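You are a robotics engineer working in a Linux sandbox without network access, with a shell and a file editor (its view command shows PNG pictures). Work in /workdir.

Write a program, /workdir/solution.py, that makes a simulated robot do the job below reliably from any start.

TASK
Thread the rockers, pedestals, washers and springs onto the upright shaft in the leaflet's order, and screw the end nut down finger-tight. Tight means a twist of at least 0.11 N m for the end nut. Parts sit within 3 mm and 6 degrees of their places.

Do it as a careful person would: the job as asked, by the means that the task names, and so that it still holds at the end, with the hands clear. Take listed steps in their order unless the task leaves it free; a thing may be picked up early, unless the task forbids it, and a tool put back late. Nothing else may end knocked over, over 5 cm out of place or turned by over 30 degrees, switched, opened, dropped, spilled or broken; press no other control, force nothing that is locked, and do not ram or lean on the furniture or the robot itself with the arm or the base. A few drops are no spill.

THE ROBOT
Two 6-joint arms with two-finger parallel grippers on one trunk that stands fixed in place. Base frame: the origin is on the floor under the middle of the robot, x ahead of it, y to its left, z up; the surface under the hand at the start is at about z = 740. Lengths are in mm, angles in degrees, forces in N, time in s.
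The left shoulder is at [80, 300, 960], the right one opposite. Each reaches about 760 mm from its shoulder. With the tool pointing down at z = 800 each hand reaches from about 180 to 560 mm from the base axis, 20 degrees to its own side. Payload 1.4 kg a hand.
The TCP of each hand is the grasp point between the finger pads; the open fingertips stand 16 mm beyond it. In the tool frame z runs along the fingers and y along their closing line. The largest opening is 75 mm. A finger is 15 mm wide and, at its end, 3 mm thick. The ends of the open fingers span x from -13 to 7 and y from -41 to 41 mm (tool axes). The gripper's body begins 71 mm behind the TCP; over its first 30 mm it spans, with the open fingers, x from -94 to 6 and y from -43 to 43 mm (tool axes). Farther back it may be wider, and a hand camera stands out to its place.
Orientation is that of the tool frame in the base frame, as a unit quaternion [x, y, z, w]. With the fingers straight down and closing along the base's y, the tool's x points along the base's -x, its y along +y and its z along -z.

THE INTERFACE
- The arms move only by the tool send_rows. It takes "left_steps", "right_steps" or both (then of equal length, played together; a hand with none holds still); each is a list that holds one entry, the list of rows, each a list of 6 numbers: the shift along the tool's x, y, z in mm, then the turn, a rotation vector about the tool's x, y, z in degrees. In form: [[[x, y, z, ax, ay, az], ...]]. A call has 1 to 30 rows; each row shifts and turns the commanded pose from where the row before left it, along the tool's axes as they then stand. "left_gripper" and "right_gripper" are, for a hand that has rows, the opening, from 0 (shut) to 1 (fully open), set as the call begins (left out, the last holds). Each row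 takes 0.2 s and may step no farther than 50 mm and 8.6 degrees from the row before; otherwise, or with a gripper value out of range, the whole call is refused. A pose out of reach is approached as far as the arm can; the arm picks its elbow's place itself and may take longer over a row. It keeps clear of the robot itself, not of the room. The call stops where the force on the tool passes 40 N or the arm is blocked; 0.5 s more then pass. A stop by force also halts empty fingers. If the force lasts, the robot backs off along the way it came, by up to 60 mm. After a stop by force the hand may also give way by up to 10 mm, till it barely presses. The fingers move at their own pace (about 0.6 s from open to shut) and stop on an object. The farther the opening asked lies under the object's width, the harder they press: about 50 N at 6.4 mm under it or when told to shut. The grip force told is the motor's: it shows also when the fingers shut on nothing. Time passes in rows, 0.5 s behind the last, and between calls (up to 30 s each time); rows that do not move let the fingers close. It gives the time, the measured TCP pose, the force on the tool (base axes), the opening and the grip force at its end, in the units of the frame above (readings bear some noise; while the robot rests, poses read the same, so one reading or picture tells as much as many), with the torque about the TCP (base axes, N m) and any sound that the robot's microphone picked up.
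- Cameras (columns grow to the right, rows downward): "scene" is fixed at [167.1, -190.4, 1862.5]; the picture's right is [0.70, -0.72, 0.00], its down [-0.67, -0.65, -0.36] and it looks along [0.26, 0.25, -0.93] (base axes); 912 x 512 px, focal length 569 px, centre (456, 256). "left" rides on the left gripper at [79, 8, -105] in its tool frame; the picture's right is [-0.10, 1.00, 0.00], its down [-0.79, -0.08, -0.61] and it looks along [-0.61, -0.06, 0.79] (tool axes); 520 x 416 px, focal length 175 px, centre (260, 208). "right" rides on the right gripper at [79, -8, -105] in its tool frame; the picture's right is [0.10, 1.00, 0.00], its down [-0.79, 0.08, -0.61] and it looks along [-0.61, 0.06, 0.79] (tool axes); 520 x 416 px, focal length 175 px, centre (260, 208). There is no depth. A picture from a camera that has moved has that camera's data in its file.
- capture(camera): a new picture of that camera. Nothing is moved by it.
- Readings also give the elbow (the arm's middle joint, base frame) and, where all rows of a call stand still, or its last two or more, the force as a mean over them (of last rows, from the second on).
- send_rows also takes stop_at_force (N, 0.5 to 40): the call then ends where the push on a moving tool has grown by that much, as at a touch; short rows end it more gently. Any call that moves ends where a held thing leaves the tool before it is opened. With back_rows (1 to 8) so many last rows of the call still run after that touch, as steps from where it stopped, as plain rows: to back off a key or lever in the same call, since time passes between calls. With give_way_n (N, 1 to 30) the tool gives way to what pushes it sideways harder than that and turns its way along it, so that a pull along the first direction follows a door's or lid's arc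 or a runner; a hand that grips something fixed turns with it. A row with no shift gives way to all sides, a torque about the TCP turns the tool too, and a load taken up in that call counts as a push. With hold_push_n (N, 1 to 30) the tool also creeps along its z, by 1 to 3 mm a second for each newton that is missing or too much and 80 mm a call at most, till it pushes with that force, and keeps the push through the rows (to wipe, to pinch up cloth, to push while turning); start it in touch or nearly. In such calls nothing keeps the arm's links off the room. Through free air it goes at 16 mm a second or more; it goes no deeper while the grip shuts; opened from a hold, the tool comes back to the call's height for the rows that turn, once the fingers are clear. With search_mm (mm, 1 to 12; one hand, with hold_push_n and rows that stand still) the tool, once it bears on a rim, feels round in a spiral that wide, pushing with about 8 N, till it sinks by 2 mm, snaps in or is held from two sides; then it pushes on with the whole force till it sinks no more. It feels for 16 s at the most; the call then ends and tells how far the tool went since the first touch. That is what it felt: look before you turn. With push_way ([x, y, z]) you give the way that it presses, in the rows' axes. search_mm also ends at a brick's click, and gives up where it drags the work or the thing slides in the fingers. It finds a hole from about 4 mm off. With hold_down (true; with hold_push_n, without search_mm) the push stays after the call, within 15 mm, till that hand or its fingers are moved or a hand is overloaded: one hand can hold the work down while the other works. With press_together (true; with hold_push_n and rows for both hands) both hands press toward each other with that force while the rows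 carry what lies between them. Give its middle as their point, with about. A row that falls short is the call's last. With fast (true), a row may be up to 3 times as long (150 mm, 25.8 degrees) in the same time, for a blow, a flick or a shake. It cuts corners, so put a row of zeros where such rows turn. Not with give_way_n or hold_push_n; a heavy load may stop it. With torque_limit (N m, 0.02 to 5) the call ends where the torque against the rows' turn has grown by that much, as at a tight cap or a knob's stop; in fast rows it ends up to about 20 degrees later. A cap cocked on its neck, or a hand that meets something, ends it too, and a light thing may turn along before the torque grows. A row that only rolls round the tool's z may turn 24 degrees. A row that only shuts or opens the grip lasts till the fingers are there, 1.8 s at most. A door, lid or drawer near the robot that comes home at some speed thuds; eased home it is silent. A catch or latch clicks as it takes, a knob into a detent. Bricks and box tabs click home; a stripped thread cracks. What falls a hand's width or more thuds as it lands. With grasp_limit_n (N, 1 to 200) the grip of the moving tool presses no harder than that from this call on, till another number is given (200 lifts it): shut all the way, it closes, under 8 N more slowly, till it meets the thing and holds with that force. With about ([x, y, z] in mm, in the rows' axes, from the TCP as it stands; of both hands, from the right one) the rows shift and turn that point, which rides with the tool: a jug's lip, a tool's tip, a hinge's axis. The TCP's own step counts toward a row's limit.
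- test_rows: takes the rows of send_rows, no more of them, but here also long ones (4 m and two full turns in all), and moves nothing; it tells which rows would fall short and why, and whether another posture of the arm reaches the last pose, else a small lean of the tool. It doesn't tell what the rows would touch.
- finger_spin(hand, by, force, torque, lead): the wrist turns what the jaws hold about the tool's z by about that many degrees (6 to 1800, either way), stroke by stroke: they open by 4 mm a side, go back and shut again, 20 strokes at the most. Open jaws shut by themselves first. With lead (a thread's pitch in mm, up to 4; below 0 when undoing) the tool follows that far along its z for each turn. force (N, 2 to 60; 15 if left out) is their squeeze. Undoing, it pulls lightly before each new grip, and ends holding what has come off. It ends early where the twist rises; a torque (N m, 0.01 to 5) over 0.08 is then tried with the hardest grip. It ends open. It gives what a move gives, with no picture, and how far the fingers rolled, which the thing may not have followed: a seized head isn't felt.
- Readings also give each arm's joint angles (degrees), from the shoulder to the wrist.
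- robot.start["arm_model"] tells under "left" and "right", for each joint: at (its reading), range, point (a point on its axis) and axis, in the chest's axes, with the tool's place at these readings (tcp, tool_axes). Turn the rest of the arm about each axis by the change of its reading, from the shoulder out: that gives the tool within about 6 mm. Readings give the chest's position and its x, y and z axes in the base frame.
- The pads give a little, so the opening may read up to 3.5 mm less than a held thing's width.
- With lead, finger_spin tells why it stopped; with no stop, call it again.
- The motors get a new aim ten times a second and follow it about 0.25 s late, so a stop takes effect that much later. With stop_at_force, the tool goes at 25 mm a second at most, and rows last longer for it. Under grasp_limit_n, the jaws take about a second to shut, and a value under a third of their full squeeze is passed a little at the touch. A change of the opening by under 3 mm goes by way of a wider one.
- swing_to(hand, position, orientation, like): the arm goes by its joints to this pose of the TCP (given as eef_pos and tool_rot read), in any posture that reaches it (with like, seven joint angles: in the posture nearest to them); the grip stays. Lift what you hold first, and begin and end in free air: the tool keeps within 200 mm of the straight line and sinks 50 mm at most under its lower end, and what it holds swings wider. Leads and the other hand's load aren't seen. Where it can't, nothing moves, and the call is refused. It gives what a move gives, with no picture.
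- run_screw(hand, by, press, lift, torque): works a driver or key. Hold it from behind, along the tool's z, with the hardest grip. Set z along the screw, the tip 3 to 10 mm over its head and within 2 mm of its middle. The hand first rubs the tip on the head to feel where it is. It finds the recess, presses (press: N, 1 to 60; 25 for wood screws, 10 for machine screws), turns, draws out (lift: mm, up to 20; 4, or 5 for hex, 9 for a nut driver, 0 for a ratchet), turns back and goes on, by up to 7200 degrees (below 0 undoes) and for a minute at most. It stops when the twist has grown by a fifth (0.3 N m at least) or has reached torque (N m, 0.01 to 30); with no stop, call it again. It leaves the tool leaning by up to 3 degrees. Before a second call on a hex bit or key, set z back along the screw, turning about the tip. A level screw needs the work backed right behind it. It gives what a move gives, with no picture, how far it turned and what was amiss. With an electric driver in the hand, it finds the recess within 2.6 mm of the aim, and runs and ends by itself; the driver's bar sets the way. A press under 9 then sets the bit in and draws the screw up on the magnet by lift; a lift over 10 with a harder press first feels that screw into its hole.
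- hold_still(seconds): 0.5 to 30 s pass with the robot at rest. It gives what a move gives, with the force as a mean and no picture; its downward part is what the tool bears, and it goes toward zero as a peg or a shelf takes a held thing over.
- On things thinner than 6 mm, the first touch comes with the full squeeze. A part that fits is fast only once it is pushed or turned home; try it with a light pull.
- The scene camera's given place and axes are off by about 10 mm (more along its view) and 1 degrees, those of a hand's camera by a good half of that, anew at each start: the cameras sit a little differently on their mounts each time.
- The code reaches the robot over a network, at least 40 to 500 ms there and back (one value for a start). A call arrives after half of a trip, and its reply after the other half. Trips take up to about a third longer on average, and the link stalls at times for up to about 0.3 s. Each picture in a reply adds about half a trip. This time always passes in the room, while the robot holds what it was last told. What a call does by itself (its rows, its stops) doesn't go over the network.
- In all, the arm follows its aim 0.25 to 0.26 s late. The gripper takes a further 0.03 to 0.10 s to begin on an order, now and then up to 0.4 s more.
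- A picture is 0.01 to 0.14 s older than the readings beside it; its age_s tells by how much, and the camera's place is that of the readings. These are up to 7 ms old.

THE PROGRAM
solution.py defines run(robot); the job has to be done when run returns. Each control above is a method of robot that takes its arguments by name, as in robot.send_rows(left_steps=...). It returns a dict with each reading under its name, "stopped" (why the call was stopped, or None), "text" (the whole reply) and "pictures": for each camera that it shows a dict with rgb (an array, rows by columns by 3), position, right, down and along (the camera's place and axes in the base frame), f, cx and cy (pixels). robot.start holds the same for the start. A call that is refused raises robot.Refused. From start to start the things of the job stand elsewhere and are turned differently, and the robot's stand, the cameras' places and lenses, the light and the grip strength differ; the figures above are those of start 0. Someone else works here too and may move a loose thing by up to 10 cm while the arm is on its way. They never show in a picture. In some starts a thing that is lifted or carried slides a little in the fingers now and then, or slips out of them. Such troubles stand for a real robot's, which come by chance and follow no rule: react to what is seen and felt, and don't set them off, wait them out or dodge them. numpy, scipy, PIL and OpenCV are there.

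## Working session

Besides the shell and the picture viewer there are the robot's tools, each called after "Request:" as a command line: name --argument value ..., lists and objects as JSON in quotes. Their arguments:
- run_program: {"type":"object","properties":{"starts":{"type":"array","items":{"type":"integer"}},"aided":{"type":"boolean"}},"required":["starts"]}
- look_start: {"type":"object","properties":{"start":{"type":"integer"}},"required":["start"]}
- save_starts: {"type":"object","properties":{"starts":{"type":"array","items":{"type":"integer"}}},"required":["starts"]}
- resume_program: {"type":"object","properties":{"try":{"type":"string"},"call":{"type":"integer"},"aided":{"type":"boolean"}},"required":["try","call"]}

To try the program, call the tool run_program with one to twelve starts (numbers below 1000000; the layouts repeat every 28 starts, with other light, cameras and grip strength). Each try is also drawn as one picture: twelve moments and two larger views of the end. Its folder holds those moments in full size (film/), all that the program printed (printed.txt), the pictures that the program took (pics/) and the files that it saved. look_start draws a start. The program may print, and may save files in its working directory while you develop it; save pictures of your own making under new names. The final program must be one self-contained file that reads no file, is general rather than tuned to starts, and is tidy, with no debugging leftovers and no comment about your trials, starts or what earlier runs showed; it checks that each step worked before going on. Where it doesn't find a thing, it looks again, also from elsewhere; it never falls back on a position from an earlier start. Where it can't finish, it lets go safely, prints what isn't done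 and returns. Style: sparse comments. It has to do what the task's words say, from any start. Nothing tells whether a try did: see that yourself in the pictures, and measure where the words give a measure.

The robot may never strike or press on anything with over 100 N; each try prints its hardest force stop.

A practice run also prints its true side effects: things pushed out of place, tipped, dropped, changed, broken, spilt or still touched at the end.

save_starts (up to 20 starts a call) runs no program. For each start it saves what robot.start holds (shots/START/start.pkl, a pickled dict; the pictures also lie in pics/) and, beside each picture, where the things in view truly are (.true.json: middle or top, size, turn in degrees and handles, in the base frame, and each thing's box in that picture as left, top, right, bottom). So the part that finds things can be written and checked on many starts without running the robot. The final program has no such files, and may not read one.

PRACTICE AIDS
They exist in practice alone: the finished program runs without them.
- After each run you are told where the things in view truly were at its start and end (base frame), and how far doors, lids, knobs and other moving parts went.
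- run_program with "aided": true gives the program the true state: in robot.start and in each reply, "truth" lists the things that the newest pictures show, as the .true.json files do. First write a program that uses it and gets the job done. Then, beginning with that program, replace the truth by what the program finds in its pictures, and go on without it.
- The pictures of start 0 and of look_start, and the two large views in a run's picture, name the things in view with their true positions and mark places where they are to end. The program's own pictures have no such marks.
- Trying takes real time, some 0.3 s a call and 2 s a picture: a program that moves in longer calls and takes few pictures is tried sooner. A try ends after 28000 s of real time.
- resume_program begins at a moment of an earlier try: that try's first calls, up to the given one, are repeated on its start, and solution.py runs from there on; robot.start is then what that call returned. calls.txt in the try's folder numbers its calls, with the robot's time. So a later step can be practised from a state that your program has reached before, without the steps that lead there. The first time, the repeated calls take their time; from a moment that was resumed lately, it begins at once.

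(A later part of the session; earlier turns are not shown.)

```bash
cd /workdir && cat src/e_bench.py src/g_plan.py
```

```text
# ---------------------------------------------------------------- the bench

CELLS = np.dstack(np.meshgrid(np.arange(150.0, 960, 10), np.arange(-750.0, 760, 10), [TABLE], indexing="ij"))


@dataclass(eq=False)
class Thing:
    name: str
    R: np.ndarray
    t: np.ndarray
    sightings: list = field(default_factory=list)
    kind: str = ""

    @property
    def shape(self):
        return SHAPES[self.name]

    @property
    def middle(self):
        return self.t + self.R @ self.shape.middle


def at_cells(image, points):
    index = np.round((points[..., :2] - CELLS[0, 0, :2]) / 10).astype(int)
    index = np.clip(index, 0, np.array(image.shape) - 1)
    return image[index[..., 0], index[..., 1]]


def distance_from(cells):
    return 10 * cv2.distanceTransform((~cells).astype(np.uint8), cv2.DIST_L2, 5) - 5


class Bench:
    """What is known to stand on the table, and how the arms get around it."""

    def __init__(self, robot):
        self.arms = [Arm(robot, "left"), Arm(robot, "right")]
        self.things, self.stack, self.fixture = [], [], None
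        self.bare = np.zeros(CELLS.shape[:2], bool)
        self.to_wall = self.to_edge = np.full(CELLS.shape[:2], 1e3)

    @property
    def top(self):
        return COLLAR + sum(part.shape.height for part in self.stack)

    def map_table(self, views):
        """Whatever lies beyond the table that has been seen counts as a wall."""
        for view in views:
            sharp = view.shows(CELLS) & (norm(CELLS - view.eye) < 3.2 * (view.eye[2] - TABLE))
            self.bare |= sharp & (view.sample(view.table, view.project(CELLS)[0]) > 0.7)
        table = self.bare.copy()
        for thing in self.things:
            table |= thing.shape.distance((CELLS.reshape(-1, 3) + UP - thing.t) @ thing.R).reshape(table.shape) < 25
        table = cv2.morphologyEx(table.astype(np.uint8), cv2.MORPH_OPEN, np.ones((3, 3), np.uint8))
        table = cv2.morphologyEx(table, cv2.MORPH_CLOSE, np.ones((9, 9), np.uint8))
        _, patches = cv2.connectedComponents(table, connectivity=4)
        table = patches == at_cells(patches, self.fixture.t)
        self.to_edge = distance_from(~table)
        self.to_wall = distance_from(~table & (CELLS[..., 0] > 600))

    def clearance(self, arm, q, width, skip=(), load=None, landing=False):
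        """The least gap between the arm and its surroundings, for each row of joint angles."""
        centres, radii = arm.spheres(q, width)
        if load is not None:
            p, R = arm.place(q)
            points = load.shape.points[::len(load.shape.points) // 24] @ load.R.T + load.t
            centres = np.concatenate([p[:, None] + points @ np.swapaxes(R, 1, 2), centres], 1)
            radii = np.r_[np.full(len(points), 2.0), radii]
        x, y, z = np.moveaxis(centres, -1, 0)
        low = landing & (radii < 7)
        gaps = np.min([z - TABLE + 60 * low, np.maximum(x - 170, z - 930), arm.side * y + 290, 630 - np.abs(y),
                       np.maximum(at_cells(self.to_wall, centres), z - 1070)], 0)
        for thing in self.things + self.stack:
            if thing not in skip:
                near = norm(centres - thing.middle) < thing.shape.radius + 40 + radii
                near &= z - radii < (thing.shape.points @ thing.R[2]).max() + thing.t[2] + 40
                gaps[near] = np.minimum(gaps[near], thing.shape.distance((centres[near] - thing.t) @ thing.R))
        return np.minimum((gaps - radii).min(1), 40)

    def route(self, arm, goal, width, load=None, gap=16.0):
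        """Joint angles to pass on a clear way to the goal."""
        start = arm.joints
        ends = self.clearance(arm, np.array([start, goal]), width, load=load)
        near = []
        for p, R in map(arm.place, (start, goal)):
            back, rise = grid([0, 70, 140], [-60, 0, 60, 130])
            near.append(arm.solve(p - back[:, None] * forward(heading_of(R)) + rise[:, None] * UP, R))
        x, y, z, heading = grid([330, 430], [0, 170, 320], [860, 1000], [-60, -10])
        far = arm.solve(np.c_[x, arm.side * y, z], tool(arm.side * heading, 35))
        nodes = np.vstack([start, goal, *near, far])
        free = (arm.margin(nodes) > 0) & (self.clearance(arm, nodes, width, load=load) > gap)
        nodes = nodes[np.r_[True, True, free[2:]]]
        places = arm.place(nodes)[0]
        length = norm(places[:, None] - places) + 2 * norm(nodes[:, None] - nodes) + 30
        checked = set()
        while True:
            cost, before = dijkstra(length, indices=1, return_predecessors=True)
            if not np.isfinite(cost[0]):
                raise Trouble(f"no clear way for the {arm.name} arm")
            way = [0]
            while way[-1] != 1:
                way.append(before[way[-1]])
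            legs = [leg for leg in zip(way, way[1:]) if leg not in checked]
            if not legs:
                return nodes[way]
            for a, b in legs:
                q = np.linspace(nodes[a], nodes[b], int(length[a, b] / 20) + 2)
                eased = (ends + 0.15 * norm(arm.place(q)[0][:, None] - places[:2])).min(1) - 1.5
                checked.add((a, b))
                if (self.clearance(arm, q, width, load=load) < np.minimum(gap, eased)).any():
                    length[a, b] = length[b, a] = np.inf
                    break

    def travel(self, arm, p, R, opening=None, load=None, gap=16.0):
        """Takes one arm to a pose, with the other one out of its way."""
        for other in self.arms:
            if other is not arm:
                self.park(other)
        way = self.route(arm, arm.solve(p, R), max(arm.width, opening or 0), load, gap)
        arm.sweep(way, 36.0 if load is None else 28.0, opening=opening)

    def park(self, arm):
        p, R = parking(arm)
        if norm(arm.pose[0] - p) > 50:
            arm.sweep(self.route(arm, arm.solve(p, R), FULL_OPENING), opening=FULL_OPENING)

    def look_at(self, spot, arms=None, height=210.0, gap=25.0):
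        """A picture from a clear place that shows this spot of the table."""
        heading, tilt = grid(np.arange(-105, 106, 15), [0, 12, 24, 36])
        R = tool(heading, tilt)
        eye = np.r_[spot[:2], TABLE + height] - height * np.tan(np.radians(tilt + 16))[:, None] * forward(heading)
        choices = []
        for arm in arms or self.arms:
            p = eye - R @ arm.eye
            q = arm.solve(p, R)
            score = 0.5 * np.minimum(arm.margin(q), 25) - tilt - 0.04 * norm(p - arm.pose[0])
            usable = (arm.margin(q) > 4) & (self.clearance(arm, q, FULL_OPENING) > gap)
            choices += [(score[i], arm, p[i], R[i]) for i in np.flatnonzero(usable)]
        if not choices:
            return None
        _, arm, p, R = max(choices, key=lambda choice: choice[0])
        self.travel(arm, p, R, FULL_OPENING, gap=gap)
        return arm.look()

    def screens(self, view, thing):
        """The things that may hide a part of this one."""
        ray = unit(thing.middle - view.eye)
        return [(other.shape, other.R, other.t) for other in self.things + self.stack if other is not thing
                and norm(np.cross(other.middle - view.eye, ray)) < other.shape.radius + thing.shape.radius
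                and (other.middle - thing.middle) @ ray < other.shape.radius]


def parking(arm):
    return np.array([330.0, arm.side * 400, 930]), tool(arm.side * 20, 10)


# ---------------------------------------------------------------- grasps and plans

HOVER = 75.0
LEANING = (44, 47, 50, 53)
STEEP = (0, 15, 30)
SHAFT_TILT = 57.0
SPARE_OPENING = 14.0


@dataclass(frozen=True)
class Grasp:
    """Where the pads meet a part, and the hand's heading, both in the part's frame."""
    centre: tuple
    heading: float
    width: float
    tips: float
    tilts: tuple = STEEP + LEANING
    threads: bool = True
    cost: float = 0.0

    def pose(self, t, yaw, tilt):
        """The tool's pose on a level part, with the fingertips as far over its underside as `tips` says."""
        heading, lean = yaw + self.heading, np.radians(tilt)
        rise = self.tips + np.maximum(14 * np.cos(lean) + 6 * np.sin(lean), 15 * np.cos(lean))
        p = t + yawed(yaw) @ [*self.centre, 0] + np.multiply.outer(rise, UP)
        return p - 0.11 * np.asarray(tilt)[..., None] * forward(heading), tool(heading, tilt)


def pedestal_grasps(length):
    grasps = [Grasp((0, -25.5), 90, 54, 4.5), Grasp((0, -25.5), 270, 54, 4.5, threads=False, cost=2),
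              Grasp((0, -2), 270, 32, 4.5, threads=False), Grasp((0, -2), 90, 32, 4.5, (0, 15), False, 1)]
    if length < 60:
        grasps += [Grasp((0, -7.5), heading, length, 4.5, threads=False, cost=2) for heading in (0, 180)]
    return grasps


GRASPS = {
    "rocker": [Grasp((0, 0), end + skew, 30, 3.8, cost=abs(skew) / 8) for end in (0, 180) for skew in range(-20, 21, 10)],
    "pedestal": pedestal_grasps(47),
    "oil pedestal": pedestal_grasps(67),
    "spring": [Grasp((0, 0), heading, 26, 4.5) for heading in range(-180, 180, 15)],
    "washer": [Grasp((0, 0), heading, 32, -4.6) for heading in range(-180, 180, 15)],
    "nut": [Grasp((0, 0), heading, 19, 5.6) for heading in range(-180, 180, 60)],
}


@dataclass
class Plan:
    score: float
    arm: Arm
    grasp: Grasp
    tilt: float
    goal: tuple = None


def best(plans):
    return max(plans, key=lambda plan: plan.score, default=None)


class Planner:
    """Chooses how to take a part: straight to the shaft, or first to a better place on the table."""

    def __init__(self, bench):
        self.bench = bench

    @property
    def target_yaw(self):
        return wrap(yaw_of(self.bench.fixture.R), 180) - 90

    def rate(self, arm, p, R, width, skip, lifts=(0, 25, HOVER)):
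        """How comfortably the hand can come down to these poses; minus infinity where it can't."""
        joints = [arm.solve(p + lift * UP, R) for lift in lifts]
        margin = np.min([arm.margin(q) for q in joints], 0)
        usable = margin > 2
        gap = np.zeros(len(p))
        if usable.any():
            gap[usable] = np.min([self.bench.clearance(arm, q[usable], width, skip, landing=True) for q in joints], 0)
        return np.where(usable & (gap > 2.5), np.minimum(margin, 16) + 1.5 * np.minimum(gap, 10) - 31, -np.inf)

    def at_shaft(self, arm, grasp, yaws, z, tilt):
        bench = self.bench
        p, R = grasp.pose(np.r_[bench.fixture.t[:2], z], yaws, tilt)
        return self.rate(arm, p, R, grasp.width + SPARE_OPENING, [bench.fixture] + bench.stack, (0,))

    def shaft_yaws(self, arm, name, grasp, tilt):
        """A rating of this grasp at the shaft, and the part's best yaws over the tip and on the stack."""
        top = self.bench.top
        yaws = arm.side * np.arange(-85.0, 26, 5) - grasp.heading
        ends = np.full(len(yaws), self.target_yaw) if SHAPES[name].period == 360 else yaws
        rating = np.minimum(self.at_shaft(arm, grasp, yaws, TIP + 12, tilt),
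                            self.at_shaft(arm, grasp, ends, top + 2, max(tilt, SHAFT_TILT * (top < 900))))
        turns = wrap(ends - yaws)
        rating = np.where(np.abs(turns) < 60, rating - np.abs(turns) / 8, -np.inf)
        i = rating.argmax()
        return rating[i], (ends[i] - turns[i], ends[i])

    def holds(self, thing, threading):
        """The ways to take a thing where it lies."""
        plans = []
        for arm in self.bench.arms:
            for grasp in GRASPS[thing.name]:
                tilts = np.array(LEANING if threading else grasp.tilts, float)
                if grasp.threads or not threading:
                    p, R = grasp.pose(thing.t, np.full(len(tilts), yaw_of(thing.R)), tilts)
                    rating = self.rate(arm, p, R, grasp.width + SPARE_OPENING, [thing])
                    plans += [Plan(score - grasp.cost, arm, grasp, tilt)
                              for score, tilt in zip(rating, tilts) if score > -np.inf]
        return plans

    def direct(self, thing):
        plans, at_shaft = [], {}
        for plan in self.holds(thing, True):
            key = plan.arm, plan.tilt, plan.grasp if thing.shape.period == 360 else None
            if key not in at_shaft:
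                at_shaft[key] = self.shaft_yaws(plan.arm, thing.name, plan.grasp, plan.tilt)[0]
            rating = at_shaft[key]
            if rating > -np.inf:
                score = plan.score + 0.6 * rating - 0.6 * abs(plan.tilt - 50)
                plans.append(replace(plan, score=score))
        return best(plans)

    def room(self, thing, spots):
        """How far these spots are from the table's edge and from all other things."""
        others = [other.shape.distance((spots + 5 * UP - other.t) @ other.R)
                  for other in self.bench.things if other is not thing]
        return np.min(others + [at_cells(self.bench.to_edge, spots) - 15], 0)

    def staging(self, thing):
        """Free places and turns on the table, rated by how well the part goes to the shaft from there."""
        x, y = grid(np.arange(320, 561, 40), np.arange(-360, 361, 40))
        spots = np.c_[x, y, np.full(len(x), TABLE)]
        spots = spots[self.room(thing, spots) > thing.shape.radius + 16]
        index, yaws = grid(np.arange(len(spots)), np.arange(0, max(thing.shape.period, 1), 15))
        places, scores = spots[index.astype(int)], np.full(len(yaws), -np.inf)
        for arm in self.bench.arms:
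            for grasp in GRASPS[thing.name][::1 if thing.shape.period else 2]:
                rating = self.shaft_yaws(arm, thing.name, grasp, 50)[0] if grasp.threads else -np.inf
                if rating > -np.inf:
                    here = self.rate(arm, *grasp.pose(places, yaws, 50), grasp.width + SPARE_OPENING, [thing], (0, HOVER))
                    scores = np.maximum(scores, here + 0.6 * rating - grasp.cost)
        if np.isfinite(scores).any():
            off = np.abs(wrap(yaws[:, None] - np.unique(yaws[np.isfinite(scores)]))).min(1)
            scores = np.where(np.isfinite(scores), scores, -60 - off / 6 - norm(places[:, :2] - [400, 0]) / 15)
        return places, yaws, scores

    def restage(self, thing):
        holds = sorted(self.holds(thing, False), key=lambda plan: -plan.score)
        if not holds:
            return None
        places, yaws, scores = self.staging(thing)
        plans = []
        for plan in holds[:24]:
            p, R = plan.grasp.pose(places, yaws, plan.tilt)
            total = scores + self.rate(plan.arm, p, R, plan.grasp.width + SPARE_OPENING, [thing], (0, HOVER))
            total -= norm(places - thing.t) / 80
            if np.isfinite(total).any():
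                i = total.argmax()
                plans.append(replace(plan, score=plan.score + total[i], goal=(places[i], yaws[i])))
        return best(plans)

    def drag(self, thing):
        """A pull along the table with the shut fingertips in the part's bore."""
        plans, others = [], [other for other in self.bench.things if other is not thing]
        for arm, heading, veer in product(self.bench.arms, range(-90, 91, 15), (-30, 0, 30)):
            grasp = Grasp((0, 0), heading - yaw_of(thing.R), 0, thing.shape.height - 9)
            tilts = np.array([20.0, 35, 50, 56, 62])
            p, R = grasp.pose(thing.t, np.full(len(tilts), yaw_of(thing.R)), tilts)
            pull = -90 * forward(heading + veer)
            rating = np.minimum(self.rate(arm, p, R, 0, [thing], (0, 45)), self.rate(arm, p + pull, R, 0, [thing], (0, 45)))
            if rating.max() > -np.inf:
                swept = np.vstack([thing.shape.points @ thing.R.T + thing.t + pull * share for share in (0.3, 0.6, 1)])
                gap = min(other.shape.distance((swept - other.t) @ other.R).min() for other in others)
                if at_cells(self.bench.to_edge, thing.t + pull) > 60:
                    score = rating.max() + 2 * min(gap, 12) - abs(veer) / 10
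                    plans.append(Plan(score, arm, grasp, tilts[rating.argmax()], pull))
        return best(plans)
```

```bash
cd /workdir && cat src/h_job.py src/z_run.py dev/wrap.py dev/lib.py
```

```text
# ---------------------------------------------------------------- the job

FIRM, LIGHT = 50.0, 9.0
PITCH = 1.5


def holding(load, R, t):
    """The tool's pose that gives the held part this pose."""
    axes = R @ load.R.T
    return t - axes @ load.t, axes


class Job:
    def __init__(self, robot):
        self.bench = Bench(robot)
        self.survey, self.planner = Survey(self.bench), Planner(self.bench)
        self.arm = self.load = None

    def on_axis(self, z):
        return np.r_[self.bench.fixture.t[:2], z]

    def hover(self, plan, thing, opening, height=HOVER):
        """Comes over a part, looks at it again and returns the grasp's pose."""
        arm = self.arm = plan.arm
        p, R = plan.grasp.pose(thing.t, yaw_of(thing.R), plan.tilt)
        self.bench.travel(arm, p + height * UP, R, opening)
        view = arm.look()
        view.read_colours()
        spin = 5.0 if thing.shape.period else 0.0
        seen = view.track(thing.name, thing.R, thing.t, [4, 4, 0.7, 0.4, 0.4, spin], self.bench.screens(view, thing))
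        if seen.support < 0.45 or view.judge(thing.shape, seen.R, seen.t)[1] < -0.1:
            self.bench.things.remove(thing)
            self.relocate(thing, view)
            raise Trouble(f"the {thing.kind} has moved")
        thing.R, thing.t = yawed(yaw_of(seen.R)), np.r_[seen.t[:2], thing.t[2]]
        return plan.grasp.pose(thing.t, yaw_of(thing.R), plan.tilt)

    def relocate(self, thing, view=None):
        """Looks for a part around its last place, and then all over the table."""
        bench = self.bench
        ring = [thing.t + 110 * forward(angle) for angle in range(0, 360, 90)]
        for spot in [None, thing.t] + ring + sorted(SEARCH, key=lambda spot: norm(spot - thing.t[:2])):
            view = view if spot is None else bench.look_at(np.array(spot))
            if view is None:
                continue
            view.read_colours()
            for seen in view.detect([(thing.name, UPRIGHT)]):
                found = Thing(thing.name, yawed(yaw_of(seen.R)), np.r_[seen.t[:2], TABLE], kind=thing.kind)
                if seen.support > 0.55 and not any(overlap(other, found) for other in bench.things):
                    bench.things.append(found)
                    return

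    def pick(self, plan, thing):
        arm, grasp = plan.arm, plan.grasp
        p, R = self.hover(plan, thing, grasp.width + SPARE_OPENING)
        arm.go((p + 25 * UP, R), (p + 12 * UP, R), (p + 4 * UP, R))
        arm.settle(p, R)
        width = arm.grip(0, FIRM)
        if not -3.5 < width - grasp.width < 1.5:
            arm.grip(grasp.width + SPARE_OPENING)
            arm.go((p + HOVER * UP, R))
            raise Trouble(f"the fingers read {width} mm on the {thing.kind}")
        here, axes = arm.pose
        squared = thing.shape.period and thing.name != "rocker"
        turn = yawed(heading_of(axes) - grasp.heading) if squared else thing.R
        centre = axes.T @ (thing.t + thing.R @ [*grasp.centre, 0] - here)
        centre[1] = (axes.T @ UP)[1] * (thing.t[2] - here[2])
        self.load = replace(thing, R=axes.T @ turn, t=centre - axes.T @ turn @ [*grasp.centre, 0])
        self.bench.things.remove(thing)
        arm.go((p + 10 * UP, R), (p + HOVER * UP, R))

    def put_down(self, plan, spot, yaw):
        arm, load = plan.arm, self.load
        p, R = holding(load, yawed(yaw), spot + UP)
        self.bench.travel(arm, p + HOVER * UP, R, load=load)
        arm.go((p + 25 * UP, R), (p + 12 * UP, R), (p + 4 * UP, R))
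        arm.settle(p, R, (2, 2, 1.5), 3)
        here, axes = arm.pose
        arm.grip(plan.grasp.width + SPARE_OPENING)
        self.bench.things.append(replace(load, R=yawed(yaw_of(axes @ load.R)), t=np.r_[(here + axes @ load.t)[:2], TABLE]))
        self.load = None
        arm.go((p + HOVER * UP, R))

    def drag(self, plan, thing):
        arm = plan.arm
        p, R = self.hover(plan, thing, 0, 45)
        p = p + (0.11 * plan.tilt - 14 * np.sin(np.radians(plan.tilt)) + 6) * forward(heading_of(R))
        arm.go((p + 14 * UP, R))
        arm.settle(p + 12 * UP, R, (1, 1, 2), 3)
        arm.go((p, R), (p + plan.goal, R), step=10)
        thing.t = thing.t + (arm.pose[0] - p) * [1, 1, 0]
        arm.go((p + plan.goal + HOVER * UP, R))
        self.bench.things.remove(thing)
        self.relocate(thing, arm.look())

    def check_load(self, arm):
        """Measures how the part sits in the fingers."""
        view, load = arm.look(), self.load
        p, R = view.tool
        spin = 2.5 if load.shape.period else 0.0
        seen = view.track(load.name, R @ load.R, p + R @ load.t, [1.5, 1, 3, 1, 4, spin], axes=yawed(heading_of(R)))
        if seen.support > 0.4:
            load.R, load.t = R.T @ seen.R, R.T @ (seen.t - p)
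        return seen.support

    def thread(self, plan):
        """Takes the held part over the tip and down the shaft, and leaves it on the stack."""
        arm, load, bench = plan.arm, self.load, self.bench
        first, last = self.planner.shaft_yaws(arm, load.name, plan.grasp, plan.tilt)[1]
        nut = load.name == "nut"

        def pose(z, yaw, pivot=0.0, shift=(0, 0)):
            p, R = holding(load, yawed(yaw), self.on_axis(z) + [*shift, 0])
            pads, lean = self.on_axis(z + 0.6 * load.shape.height), about(R[:, 1], -pivot)
            return pads + lean @ (p - pads), lean @ R

        p, R = pose(TIP + 12, first)
        bench.travel(arm, p - 60 * forward(heading_of(R)), R, load=load)
        self.check_load(arm)
        arm.go(pose(TIP + 12, first))
        arm.settle(*pose(TIP + 5, first), (0.8, 0.8, 2.5))
        through = TIP - 9 if nut else max(SHOULDER - 14, bench.top + 4)
        for radius in (0.0, 2.0, 3.5, 5.0):
            spiral = [pose(through, first, shift=radius * forward(angle)[:2]) for angle in range(0, 400, 45) if radius]
            arm.go(*spiral, pose(through, first), step=5)
            if arm.miss(*pose(through, first))[2] > (-5.5 if nut else -7):
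                break
        else:
            arm.go(pose(TIP + 12, first))
            raise Trouble(f"the {load.kind} doesn't go onto the shaft")
        if nut:
            end, pivot = through + 3, 0
        else:
            end = bench.top + (4.5 if load.name == "washer" else 2)
            turning = max(end + 2, SHOULDER - 60)
            pivot = SHAFT_TILT - plan.tilt if end < 900 and family(load.name) != "pedestal" else 0
            way = [pose(turning, yaw) for yaw in np.linspace(first, last, int(abs(last - first) / 6) + 2)]
            if pivot:
                arm.go(*way, step=15)
                arm.grip(0, LIGHT)
                way = [pose(turning - 6 * k, last, pivot * k / 4) for k in range(1, 5)]
            arm.go(*way, pose(end + 3, last, pivot), step=15)
            arm.settle(*pose(end, last, pivot), (1.5, 1.5, 1.5), 3)
        p, R = pose(end, last, pivot)
        arm.grip(plan.grasp.width + SPARE_OPENING, FIRM)
        placed = replace(load, R=yawed(last), t=self.on_axis(end if nut else bench.top))
        self.load = None
        arm.go((p + 22 * UP, R), (p + 30 * UP - 55 * forward(heading_of(R)), R))
        bench.stack.append(placed)
        return placed

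    def check_placed(self, arm, part):
        view = arm.look()
        spin = 4.0 if part.shape.period else 0.0
        seen = view.track(part.name, part.R, part.t, [1.5, 1.5, 3, 0.7, 0.7, spin], self.bench.screens(view, part))
        print(part.kind, "%.2f" % seen.support, seen.t - part.t, turn_of(seen.R @ part.R.T))
        return seen

    def screw(self, arm, nut):
        grasp, tilt = Grasp((0, 0), 0, 19, 5.6), 58
        middles = arm.side * np.arange(-70.0, 11, 5)
        rating = np.min([self.planner.at_shaft(arm, grasp, middles + turn, TIP - 6, tilt) for turn in (-30, 30)], 0)
        start = middles[rating.argmax()] + 30
        z = nut.t[2]

        def pose(heading):
            return grasp.pose(self.on_axis(z), heading, tilt)

        def arc(a, b):
            return [pose(heading) for heading in np.linspace(a, b, int(abs(a - b) / 8) + 2)[1:]]

        heading = start - (start - yaw_of(nut.R)) % 60
        p, R = pose(heading)
        self.bench.travel(arm, p + 25 * UP - 50 * forward(heading), R, 34)
        arm.go((p + 25 * UP, R), (p + 3 * UP, R))
        for stroke in range(50):
            if stroke % 6 == 0:
                arm.settle(*pose(heading), (1.2, 1.2, 1.2), 3)
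                view = arm.look()
                seen = view.track("nut", yawed(heading), self.on_axis(z), [1, 1, 3, 0.5, 0.5, 3])
                print("stroke", stroke, "%.2f" % seen.support, z, seen.t - self.on_axis(0), arm.miss(*pose(heading)))
            widths = [arm.grip(0, LIGHT)]
            for a, b in ((heading, start - 30), (start - 30, start - 60)) if heading > start - 30 else ((heading, start - 60),):
                arm.send([arm.command(*there) for there in arc(a, b)], 25)
                widths.append(arm.width)
            z = max(z - PITCH / 6, SHOULDER)
            heading = start
            arm.send([arm.aim] * 2 + [arm.command(*there) for there in arc(start - 60, start)], 25, 34)
            if max(widths) > 19.8:
                print("stroke", stroke, widths)
                if stroke > 25:
                    break
        widths = [arm.grip(0, 30)]
        for heading in np.arange(start - 6, start - 61, -6):
            arm.send([arm.command(*pose(heading))], 25)
            widths.append(arm.width)
            if arm.width > min(widths) + 1.5:
                break
        print("tight", widths)
        arm.grip(40, FIRM)
        p, R = pose(heading)
        arm.go((p + 25 * UP, R), (p + 30 * UP - 60 * forward(heading), R))
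        self.check_placed(arm, replace(nut, t=self.on_axis(SHOULDER)))

    def advance(self, kind, patient):
        """One move toward getting a part of this kind onto the shaft; True when it is there."""
        parts = [thing for thing in self.bench.things if thing.kind == kind]
        if not parts:
            raise Trouble(f"no {kind} is to be seen")
        for choose in (self.planner.direct, self.planner.restage, self.planner.drag):
            plans = [(plan, part) for part in parts if (plan := choose(part))]
            plan, part = max(plans, key=lambda pair: pair[0].score, default=(None, None))
            if plan is None or (choose == self.planner.direct and patient and plan.score < -16):
                continue
            print(choose.__name__, kind, part.t, plan.arm.name, plan.grasp.heading, plan.tilt, "%.0f" % plan.score)
            if choose == self.planner.drag:
                self.drag(plan, part)
                return False
            self.pick(plan, part)
            if choose == self.planner.restage:
                self.put_down(plan, *plan.goal)
                return False
            placed = self.thread(plan)
            self.check_placed(plan.arm, placed)
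            if kind == "nut":
                self.screw(plan.arm, placed)
            return True
        raise Trouble(f"the {kind} can't be reached")

    def recover(self):
        arm, load = self.arm, self.load
        if load is not None:
            self.load = None
            p, R = arm.pose
            arm.grip(FULL_OPENING)
            arm.go((p + 40 * UP - 50 * forward(heading_of(R)), R))
            self.relocate(replace(load, t=np.r_[p[:2], TABLE]))

    def run(self):
        self.survey.run()
        print("missing", self.survey.missing())
        for kind in ORDER:
            for attempt in range(7):
                try:
                    if self.advance(kind, attempt == 0):
                        break
                except Trouble as trouble:
                    print("trouble:", trouble)
                    self.recover()
            else:
                raise Trouble(f"the {kind} is not on the shaft")
        for arm in self.bench.arms:
            self.bench.park(arm)


def run(robot):
    Job(robot).run()


# ---- dev wrapper: records every call for offline replay
import pickle as _pickle, time as _time, traceback as _tb
_run = run
class _Rec:
    def __init__(s, robot): s._r = robot; s.start = robot.start; s.Refused = robot.Refused; s.log = []
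    def __getattr__(s, name):
        def call(**kw):
            r = getattr(s._r, name)(**kw)
            keep = dict(r); keep['pictures'] = {c: {k: v for k, v in p.items() if k != 'rgb'} for c, p in (r.get('pictures') or {}).items()}
            s.log.append((name, kw, keep))
            heard = [l for l in r['text'].split('\n') if l.startswith('heard')]
            if heard or r.get('stopped'): print('  #%d t=%s' % (len(s.log), r.get('clock')), heard, r.get('stopped') or '')
            return r
        return call
def run(robot):
    np.set_printoptions(precision=1, suppress=True, linewidth=200)
    rec = _Rec(robot); t0 = _time.process_time()
    try: _run(rec)
    except Exception: print(_tb.format_exc()[-900:])
    print('calls', len(rec.log), 'cpu %.0f' % (_time.process_time() - t0))
    _pickle.dump(dict(start=robot.start, log=rec.log), open('log.pkl', 'wb'))
import glob, pickle, json, time, sys, os
for _f in sorted(glob.glob('/workdir/src/*.py')): exec(compile(open(_f).read(), _f, 'exec'))
np.set_printoptions(precision=1, suppress=True, linewidth=200)
CENTRE = {'inlet rocker': [6, 2, 9], 'exhaust rocker': [6, 2, 9], 'plain pedestal': [0, -7.5, 11], 'oil-feed pedestal': [0, 2.5, 11], 'spacer spring': [0, 0, 12], 'thrust washer': [0, 0, 1]}
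TNAME = {'inlet rocker': 'rocker', 'exhaust rocker': 'rocker', 'plain pedestal': 'pedestal', 'oil-feed pedestal': 'oil pedestal', 'spacer spring': 'spring', 'thrust washer': 'washer'}
def truth_pose(t):
    R = yawed(t['yaw']); return R, np.array(t['centre']) - R @ CENTRE[t['name']]
def pic_axes(pic): return Rotation.from_matrix(np.c_[pic['right'], pic['down'], pic['along']]).as_matrix()
def overlay(view, objs, k=1, box=None, gamma=0.8, blind=True):
    im = (255*(view.rgb[:, :, ::-1]/255.)**gamma).astype(np.uint8)
    if blind: im[view.blind, 0] = im[view.blind, 0]*.7+76
    x0, y0, x1, y1 = box or (0, 0, im.shape[1], im.shape[0])
    M = np.float32([[k, 0, -x0*k + (k-1)/2], [0, k, -y0*k + (k-1)/2]])
    im = cv2.warpAffine(im, M, (int((x1-x0)*k), int((y1-y0)*k)), flags=cv2.INTER_CUBIC)
    for sh, R, t in objs:
        P, n = sh.edges(view, R, t, 1.5)
        if not len(P): continue
        uv, z = view.project(P @ R.T + t)
        for u in uv[(np.abs(uv) < 2000).all(1)]:
            cv2.circle(im, (int(((u[0]-x0)*k-.5)*8), int(((u[1]-y0)*k-.5)*8)), 6 if k > 1.5 else 2, (255, 255, 0), -1, cv2.LINE_AA, 3)
    return im
def label(im, s): im = np.ascontiguousarray(im); cv2.putText(im, s, (3, 13), 0, .45, (0, 0, 0), 3); cv2.putText(im, s, (3, 13), 0, .45, (0, 255, 255), 1); return im
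def sheet(ims, n=None, path='/tmp/a.png'):
    h = max(i.shape[0] for i in ims); w = max(i.shape[1] for i in ims); n = n or max(1, 1600//w)
    ims = [np.pad(i, ((0, h-i.shape[0]), (0, w-i.shape[1]), (0, 0))) for i in ims]
    while len(ims) % n: ims.append(ims[0]*0)
    cv2.imwrite(path, np.vstack([np.hstack(ims[k:k+n]) for k in range(0, len(ims), n)]))
class End(BaseException): pass
def load(run):
    d = glob.glob(f'/workdir/runs/{run}*')[0] if not os.path.isdir(run) else run
    D = pickle.load(open(d + '/log.pkl', 'rb')); D['dir'] = d; return D
class Replay:
    class Refused(Exception): pass
    def __init__(s, run, upto=None):
        s.D = load(run); s.start = s.D['start']; s.i = 0; s.upto = upto or len(s.D['log']); s.last = s.start
        s.files = sorted(f for f in glob.glob(s.D['dir'] + '/pics/*.png') if not os.path.basename(f).startswith('000_'))
        s.files.sort(key=lambda f: int(os.path.basename(f).split('_')[0])); s.k = 0
    def __getattr__(s, name):
        def call(**kw):
            if s.i >= s.upto: raise End()
            n, k, r = s.D['log'][s.i]; s.i += 1
            if n != name: raise End(f'call {s.i}: {name} instead of {n}')
            r = dict(r); r['pictures'] = {c: dict(p) for c, p in r['pictures'].items()}
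            for c, p in r['pictures'].items(): p['rgb'] = cv2.imread(s.files[s.k])[:, :, ::-1].copy(); s.k += 1
            s.last = r; return r
        return call
def truths(D, upto=None):
    out = {}
    for r in [D['start']] + [e[2] for e in D['log'][:upto]]:
        for t in r.get('truth') or []:
            out[(t['name'], tuple(np.round(np.array(t['centre'])[:2] / 3)))] = t
    return list(out.values())
KIND = {'inlet rocker': 'inlet rocker', 'exhaust rocker': 'exhaust rocker', 'plain pedestal': 'plain pedestal', 'oil-feed pedestal': 'oil pedestal', 'spacer spring': 'spring', 'thrust washer': 'washer'}
def traced(run):
    D = load(run); D.update(pickle.load(open(D['dir'] + '/trace.pkl', 'rb'))); return D
def tview(D, i):
    e = D['views'][i]; v = View(dict(rgb=cv2.imread(e['file'])[:, :, ::-1].copy(), f=e['f'], cx=260, cy=208), None, None)
    v.eye, v.R, v.tool = e['eye'], e['R'], e['tool']; v.blind = v.mask(make_hand(e['width']), *v.tool[::-1], 4); return v
```

```bash
cd /workdir && cat src/f_survey.py && cat dev/lg.py dev/pic.py dev/tr.py && ls runs | tail -8 && ls runs/015_start9 runs/015_start9/film
```

```text
# ---------------------------------------------------------------- survey

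ORDER = ["inlet rocker", "plain pedestal", "exhaust rocker", "washer", "spring", "washer",
         "inlet rocker", "oil pedestal", "exhaust rocker", "washer", "spring", "washer",
         "inlet rocker", "plain pedestal", "exhaust rocker", "washer", "nut"]
ARM_SPREAD = np.r_[np.repeat([0.7, 3.0, 4.0, 4.5, 0.5], 3), 0.6]
VIEW_SPREAD = np.array([0.7, 0.9, 0.4, 0.2, 0.15, 0.2])
SURVEY_RING = [(330, 290, 930, -80, 12), (430, 310, 950, -45, 42), (450, 330, 930, -5, 25), (340, 370, 920, 45, 10)]
UPRIGHT = np.eye(3)


def family(name):
    return name.split()[-1]


def adjust(arms, views, things, scales):
    """Fits the arms' errors, the things' places and some slack in each view to all sightings."""
    blocks = ([(arm, arm.error, ARM_SPREAD) for arm in arms] + [(view, view.slack, VIEW_SPREAD) for view in views]
              + [(thing, np.zeros(3), np.full(3, 50.0)) for thing in things])
    ends = np.cumsum([len(value) for _, value, _ in blocks])
    index = {id(owner): np.arange(end - len(value), end) for (owner, value, _), end in zip(blocks, ends)}
    prior = np.diag(1 / np.concatenate([spread for _, _, spread in blocks]))
    for arm in arms:
        # The errors turn the hand far more than they shift its tip.
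        p, _, points, axes = arm.chain.frames(arm.chain.at)
        at = index[id(arm)]
        prior[np.ix_(at[6:9], at[:6])] = np.radians(np.cross(axes, p - points)).T / ARM_SPREAD[6]
    for scale in scales:
        H = prior.T @ prior
        g = -H @ np.concatenate([value for _, value, _ in blocks])
        for thing in things:
            period = thing.shape.period
            for seen in thing.sightings:
                view, twist = seen.view, yaw_of(seen.R @ thing.R.T)
                R = yawed(twist - (wrap(twist, period) if period else 0)) @ thing.R
                placed = seen.points @ R.T + thing.t
                miss = ((seen.pixels - view.project(placed)[0]) * seen.normals).sum(1)
                G = view.gradient(placed, seen.normals)
                by_view = -np.c_[G, np.radians(np.cross(placed - view.eye, G))]
                by_yaw = np.radians(np.cross(placed - thing.t, G))[:, 2] * bool(period)
                J = np.c_[by_view @ view.motion, by_view, G[:, :2], by_yaw]
                weights = seen.weights / (1 + np.average(miss ** 2, weights=seen.weights + 1e-9) / scale ** 2) ** 2
                at = np.concatenate([index[id(owner)] for owner in (view.arm, view, thing)])
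                H[np.ix_(at, at)] += (J.T * weights) @ J
                g[at] += (J.T * weights) @ miss
        step = np.linalg.solve(H, g)
        for owner, value, _ in blocks[:len(arms) + len(views)]:
            value += step[index[id(owner)]]
        for view in views:
            view.arm.locate(view)
        for thing in things:
            dx, dy, turn = step[index[id(thing)]]
            thing.R, thing.t = yawed(turn) @ thing.R, thing.t + [dx, dy, 0]


def cluster(found, gate):
    """Groups the sightings of several views into things."""
    things = []
    for seen, pixel in sorted(found, key=lambda pair: norm(pair[0].t - pair[0].view.eye)):
        t, period = seen.view.on_plane(pixel, TABLE), seen.shape.period
        reach = gate * (2 if seen.name in ("fixture", "rack") else 1)
        same = [thing for thing in things if family(thing.name) == family(seen.name) and norm(thing.t - t) < reach
                and all(other.view is not seen.view for other in thing.sightings)
                and (not period or abs(wrap(yaw_of(seen.R @ thing.R.T), period)) < 20)]
        if same:
            min(same, key=lambda thing: norm(thing.t - t)).sightings.append(seen)
        else:
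            things.append(Thing(seen.name, yawed(yaw_of(seen.R)), t, [seen]))
    return things


def evidence(thing, views, edges=True):
    """Agreement of colours, the table's share around and the edges' support; near views count most."""
    rows = [(1e-9, -1, 0, 0)]
    for view in views:
        _, mean, around, share = view.judge(thing.shape, thing.R, thing.t)
        if share > 0.6 and norm(thing.middle - view.eye) < 600:
            support = view.track(thing.name, thing.R, thing.t, [3, 3, 1, 0.5, 0.5, 3], rounds=2).support if edges else 0
            rows.append((share / norm(thing.middle - view.eye) ** 2, mean, around, support))
    rows = np.array(rows)
    return np.average(rows[:, 1:], 0, rows[:, 0])


def overlap(a, b):
    return a.shape.distance((b.middle[None] * [1, 1, 0] + (b.t[2] + 4) * UP - a.t) @ a.R)[0] < 8


def shade(rocker, views):
    """A rocker's brightness against the table around it."""
    top = np.array([[x, y, 15] for x in (20, 25, 30, 35) for y in (-2, 0, 1.5)]) @ rocker.R.T + rocker.t
    around = level(circle(60) + rocker.t[:2], TABLE)
    shades = []
    for view in views:
        bare = view.shows(around) & (view.sample(view.table, view.project(around)[0][None])[0] > 0.7)
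        if view.shows(top).all() and bare.sum() > 5 and norm(rocker.t - view.eye) < 2.2 * (view.eye[2] - TABLE):
            shades.append(view.brightness(top) - view.brightness(around[bare]))
    return np.median(shades) if shades else 0.0


def nipple(pedestal, views):
    """Above zero where the oil nipple shows."""
    return sum(view.judge(SHAPES["oil pedestal"], pedestal.R, pedestal.t)[0]
               - view.judge(SHAPES["pedestal"], pedestal.R, pedestal.t)[0] for view in views)


class Survey:
    """Finds the fixture and the parts, and from them the errors of the arms and cameras."""

    def __init__(self, bench):
        self.bench, self.views, self.coloured, self.found, self.registered = bench, [], [], [], 0

    def add(self, view):
        if view is not None:
            view.read_colours()
            self.views.append(view)
            self.coloured.append(view)
            for seen in view.detect([(name, UPRIGHT) for name in SHAPES]):
                self.found.append((seen, view.project(seen.t)[0]))

    def register(self):
        bench, self.registered = self.bench, len(self.views)
        for gate in (45, 25, 14):
            things = cluster([pair for pair in self.found if pair[0].name != "rack"], gate)
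            adjust(bench.arms, self.views, things, gate / np.array([2, 4, 8, 14]))
        racks = [Thing("rack", rack.R, rack.t + shift * rack.R[:, 1]) for shift in range(-64, 65, 8)
                 for rack in cluster([pair for pair in self.found if pair[0].name == "rack"], 25)]
        things += sorted(racks, key=lambda rack: evidence(rack, self.coloured, False)[0])[-1:]
        bench.things = []
        self.refine(things, 6)
        rated = [(thing, *evidence(thing, self.coloured)) for thing in things]
        for thing, mean, around, support in sorted(rated, key=lambda r: -r[3] - 0.2 * r[1] - (r[0].name == "fixture")):
            if mean > 0.1 and around > 0.5 and support > 0.47 and not any(
                    overlap(other, thing) or other.name == thing.name == "fixture" for other in bench.things):
                bench.things.append(thing)
        bench.fixture = next((thing for thing in bench.things if thing.name == "fixture"), None)
        if bench.fixture is None:
            return
        for rack in [thing for thing in bench.things if thing.name == "rack"]:
            washers = [Thing("washer", UPRIGHT, rack.t + rack.R @ peg) for peg in PEGS]
            bench.things += [washer for washer in washers if evidence(washer, self.coloured, False)[0] > -0.6]
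        self.sort_out()
        self.refine(bench.things, 3)
        bench.things = [thing for thing in bench.things if thing.sightings or thing.name in ("washer", "rack", "fixture")]
        bench.map_table(self.coloured)

    def refine(self, things, leeway):
        """Follows each thing's edges in every view that shows it, and fits everything to them."""
        for thing in things:
            views = [view for view in self.views if thing.name == "fixture" or (
                view in self.coloured and view.shows(thing.middle) and norm(thing.middle - view.eye) < 500)]
            tracked = [view.track(thing.name, thing.R, thing.t, [leeway, leeway, 2, 0.7, 0.7, leeway],
                                  self.bench.screens(view, thing)) for view in views]
            thing.sightings = [seen for seen in tracked if seen.support > 0.5 and len(seen.points) > 20]
        adjust(self.bench.arms, self.views, things, (6, 3, 1.5, 1, 1))

    def sort_out(self):
        """Tells the light rockers from the dark ones and the oil pedestal from the plain ones."""
        rockers = [thing for thing in self.bench.things if thing.name == "rocker"]
        shades = np.array([shade(rocker, self.coloured) for rocker in rockers])
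        for thing in self.bench.things:
            thing.kind = thing.name
            if family(thing.name) == "pedestal":
                oil = nipple(thing, self.coloured) > 0
                thing.name, thing.kind = ("oil pedestal",) * 2 if oil else ("pedestal", "plain pedestal")
        for rocker, value in zip(rockers, shades):
            divide = np.median(shades) if len(rockers) == 6 else 0.0
            rocker.kind = "inlet rocker" if value > divide else "exhaust rocker"

    def missing(self):
        kinds = [thing.kind for thing in self.bench.things]
        return [kind for kind in dict.fromkeys(ORDER) if kinds.count(kind) < ORDER.count(kind)]

    def doubtful(self):
        return [thing for thing in self.bench.things if thing.name != "washer" and
                sum((250 / norm(thing.middle - seen.view.eye)) ** 2 for seen in thing.sightings) < 1]

    def run(self):
        bench = self.bench
        for arm in bench.arms:
            self.add(arm.look(arm.robot.start["pictures"][arm.name]))
        for arm in bench.arms:
            for x, y, z, heading, tilt in SURVEY_RING:
                arm.sweep([arm.joints, arm.solve(np.array([x, arm.side * y, z]), tool(arm.side * heading, tilt))])
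                self.add(arm.look())
        self.register()
        if bench.fixture is None:
            raise Trouble("the fixture is nowhere to be seen")
        shaft = bench.fixture.t * [1, 1, 0]
        for arm in bench.arms:
            for x, y in ((-170, 40), (130, 150)):
                self.add(bench.look_at(shaft + [x, arm.side * y, 0], [arm], gap=30.0))
            for heading, back, z in ((-65, 110, 860), (-65, 45, 1050), (-10, 45, 1050)):
                R = tool(arm.side * heading, 52)
                p = shaft - back * forward(arm.side * heading) + z * UP
                q = arm.solve(p, R)[None]
                if arm.margin(q) > 2 and bench.clearance(arm, q, FULL_OPENING) > 14:
                    bench.travel(arm, p, R, FULL_OPENING, gap=25.0)
                    self.views.append(arm.look())
        self.register()
        for thing in self.doubtful():
            self.add(bench.look_at(thing.t))
        for spot in [None] + SEARCH:
            if spot and self.missing():
                self.add(bench.look_at(np.array(spot)))
            if len(self.views) > self.registered:
                self.register()


SEARCH = [(700, -200), (700, 100), (520, -430), (520, 430), (340, -220), (340, 220), (680, -400), (680, 350),
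          (520, -200), (520, 200), (330, 0), (330, -450), (330, 450)]
# python3 dev/lg.py RUN from to
exec(open('/workdir/dev/lib.py').read())
D = traced(sys.argv[1]); print('fixture', D['fixture'][1])
for a, b in zip(sys.argv[2::2], sys.argv[3::2]):
  for i in range(int(a), int(b) + 1):
    n, kw, r = D['log'][i - 1]
    if i in D['calls']:
        c = D['calls'][i]; h = c['arm']; p, R = c['pose']
        print(i, h[0], c['where'].split('>', 1)[-1][-24:], len(kw[h + '_steps'][0]), p, 'h%.0f t%.0f' % (heading_of(R), tilt_of(R)), 'lag', c['lag'], 'F', np.round(r[h + '_contact_force']).astype(int), 'T%.1f' % norm(np.array(r[h + '_wrist_torque'])), 'w', r[h + '_gripper_width'], (r['stopped'] or '')[:22])
    else: print(i, n, *['| %s %s s%.2f n%d d%s r%s' % (t['where'], t['name'], t['support'], t['n'], t['t'] - t['t0'], turn_of(t['R'] @ t['R0'].T)) for t in D['tracks'] if t['call'] == i][:3])
    for k, s in D['out']:
        if k == i: print('   >>', s[:100])
# python3 dev/pic.py zoom x0,y0,x1,y1 RUN:call[,call] ...
exec(open('/workdir/dev/lib.py').read())
ims = []; k = float(sys.argv[1]); bx = eval(sys.argv[2])
for spec in sys.argv[3:]:
    run, idx = spec.split(':'); D = traced(run)
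    for i in ([i for i, v in D['views'].items() if idx in v['where']] if not idx[0].isdigit() else map(int, idx.split(','))):
        v = tview(D, i); T = [t for t in D['tracks'] if t['call'] == i]
        ims.append(label(overlay(v, [(SHAPES[t['name']], t['R'], t['t']) for t in T] if not os.environ.get('RAW') else [], k, bx, blind=not os.environ.get('RAW')), '%s %d %s' % (run[-3:], i, ' '.join('%.2f' % t['support'] for t in T))))
sheet(ims)
# replays a run with its own solution.py and stores a trace:  python3 dev/tr.py RUN...
import sys, inspect, io, contextlib
exec(open('/workdir/dev/lib.py').read())
def trace(run):
    rb = Replay(run); src = open(rb.D['dir'] + '/solution.py').read().split('# ---- dev wrapper')[0]
    import types; M = types.ModuleType('sol'); sys.modules['sol'] = M; G = M.__dict__; exec(compile(src, 'sol', 'exec'), G)
    calls, views, tracks = {}, {}, []
    def where(): return '>'.join(f.function for f in inspect.stack(0)[2:7][::-1] if f.filename == 'sol' and f.function not in ('<listcomp>', 'send', 'run'))
    take, look, track = G['Arm'].take, G['Arm'].look, G['View'].track
    def take2(a, r):
        take(a, r)
        if rb.i: calls[rb.i] = dict(arm=a.name, pose=a.pose, q=a.joints, lag=a.aim[0] - a.reading[0], lagR=turn_of(a.aim[1] @ a.reading[1].T), where=where(), bias=a.bias.copy())
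    def look2(a, picture=None):
        v = look(a, picture); v.call = rb.i
        views[rb.i] = dict(arm=a.name, eye=v.eye, R=v.R, tool=v.tool, f=v.f, width=a.width, where=where(), file=rb.files[rb.k - 1] if rb.k else None, things=[(x.name, x.R.copy(), x.t.copy()) for x in job.bench.things + job.bench.stack], load=job.load and (job.load.name, job.load.R.copy(), job.load.t.copy())); return v
    def track2(v, name, R, t, *a, **k):
        s = track(v, name, R, t, *a, **k); w = inspect.currentframe().f_back.f_code.co_name
        if w not in ('evidence', 'refine', '<listcomp>'): tracks.append(dict(call=v.call, name=name, R0=R, t0=t, R=s.R, t=s.t, support=s.support, n=0 if s.points is None else len(s.points), where=w))
        return s
    G['Arm'].take, G['Arm'].look, G['View'].track = take2, look2, track2
    out = []
    G['print'] = lambda *a, **k: out.append((rb.i, ' '.join(map(str, a))))
    job = G['Job'](rb)
    try: job.run()
    except (End, Exception) as e: out.append((rb.i, 'EXIT ' + repr(e)))
    b = job.bench
    pickle.dump(dict(calls=calls, views=views, tracks=tracks, out=out, errors=[a.error for a in b.arms], fixture=(b.fixture.R, b.fixture.t), maps=(b.to_wall, b.to_edge)), open(rb.D['dir'] + '/trace.pkl', 'wb'))
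    print(run, 'traced', rb.i, 'of', len(rb.D['log']))
for run in sys.argv[1:]: trace(run)
014_start18
014_start3
014_start5
014_start7
014_start9
015_start11
015_start5
015_start9
runs/015_start9:
calls.txt
film
film.png
log.pkl
pics
printed.txt
solution.py
trace.pkl

runs/015_start9/film:
00_0s.png
01_31s.png
02_78s.png
03_115s.png
04_167s.png
05_211s.png
06_298s.png
07_372s.png
08_523s.png
09_650s.png
10_845s.png
11_897s.png
```

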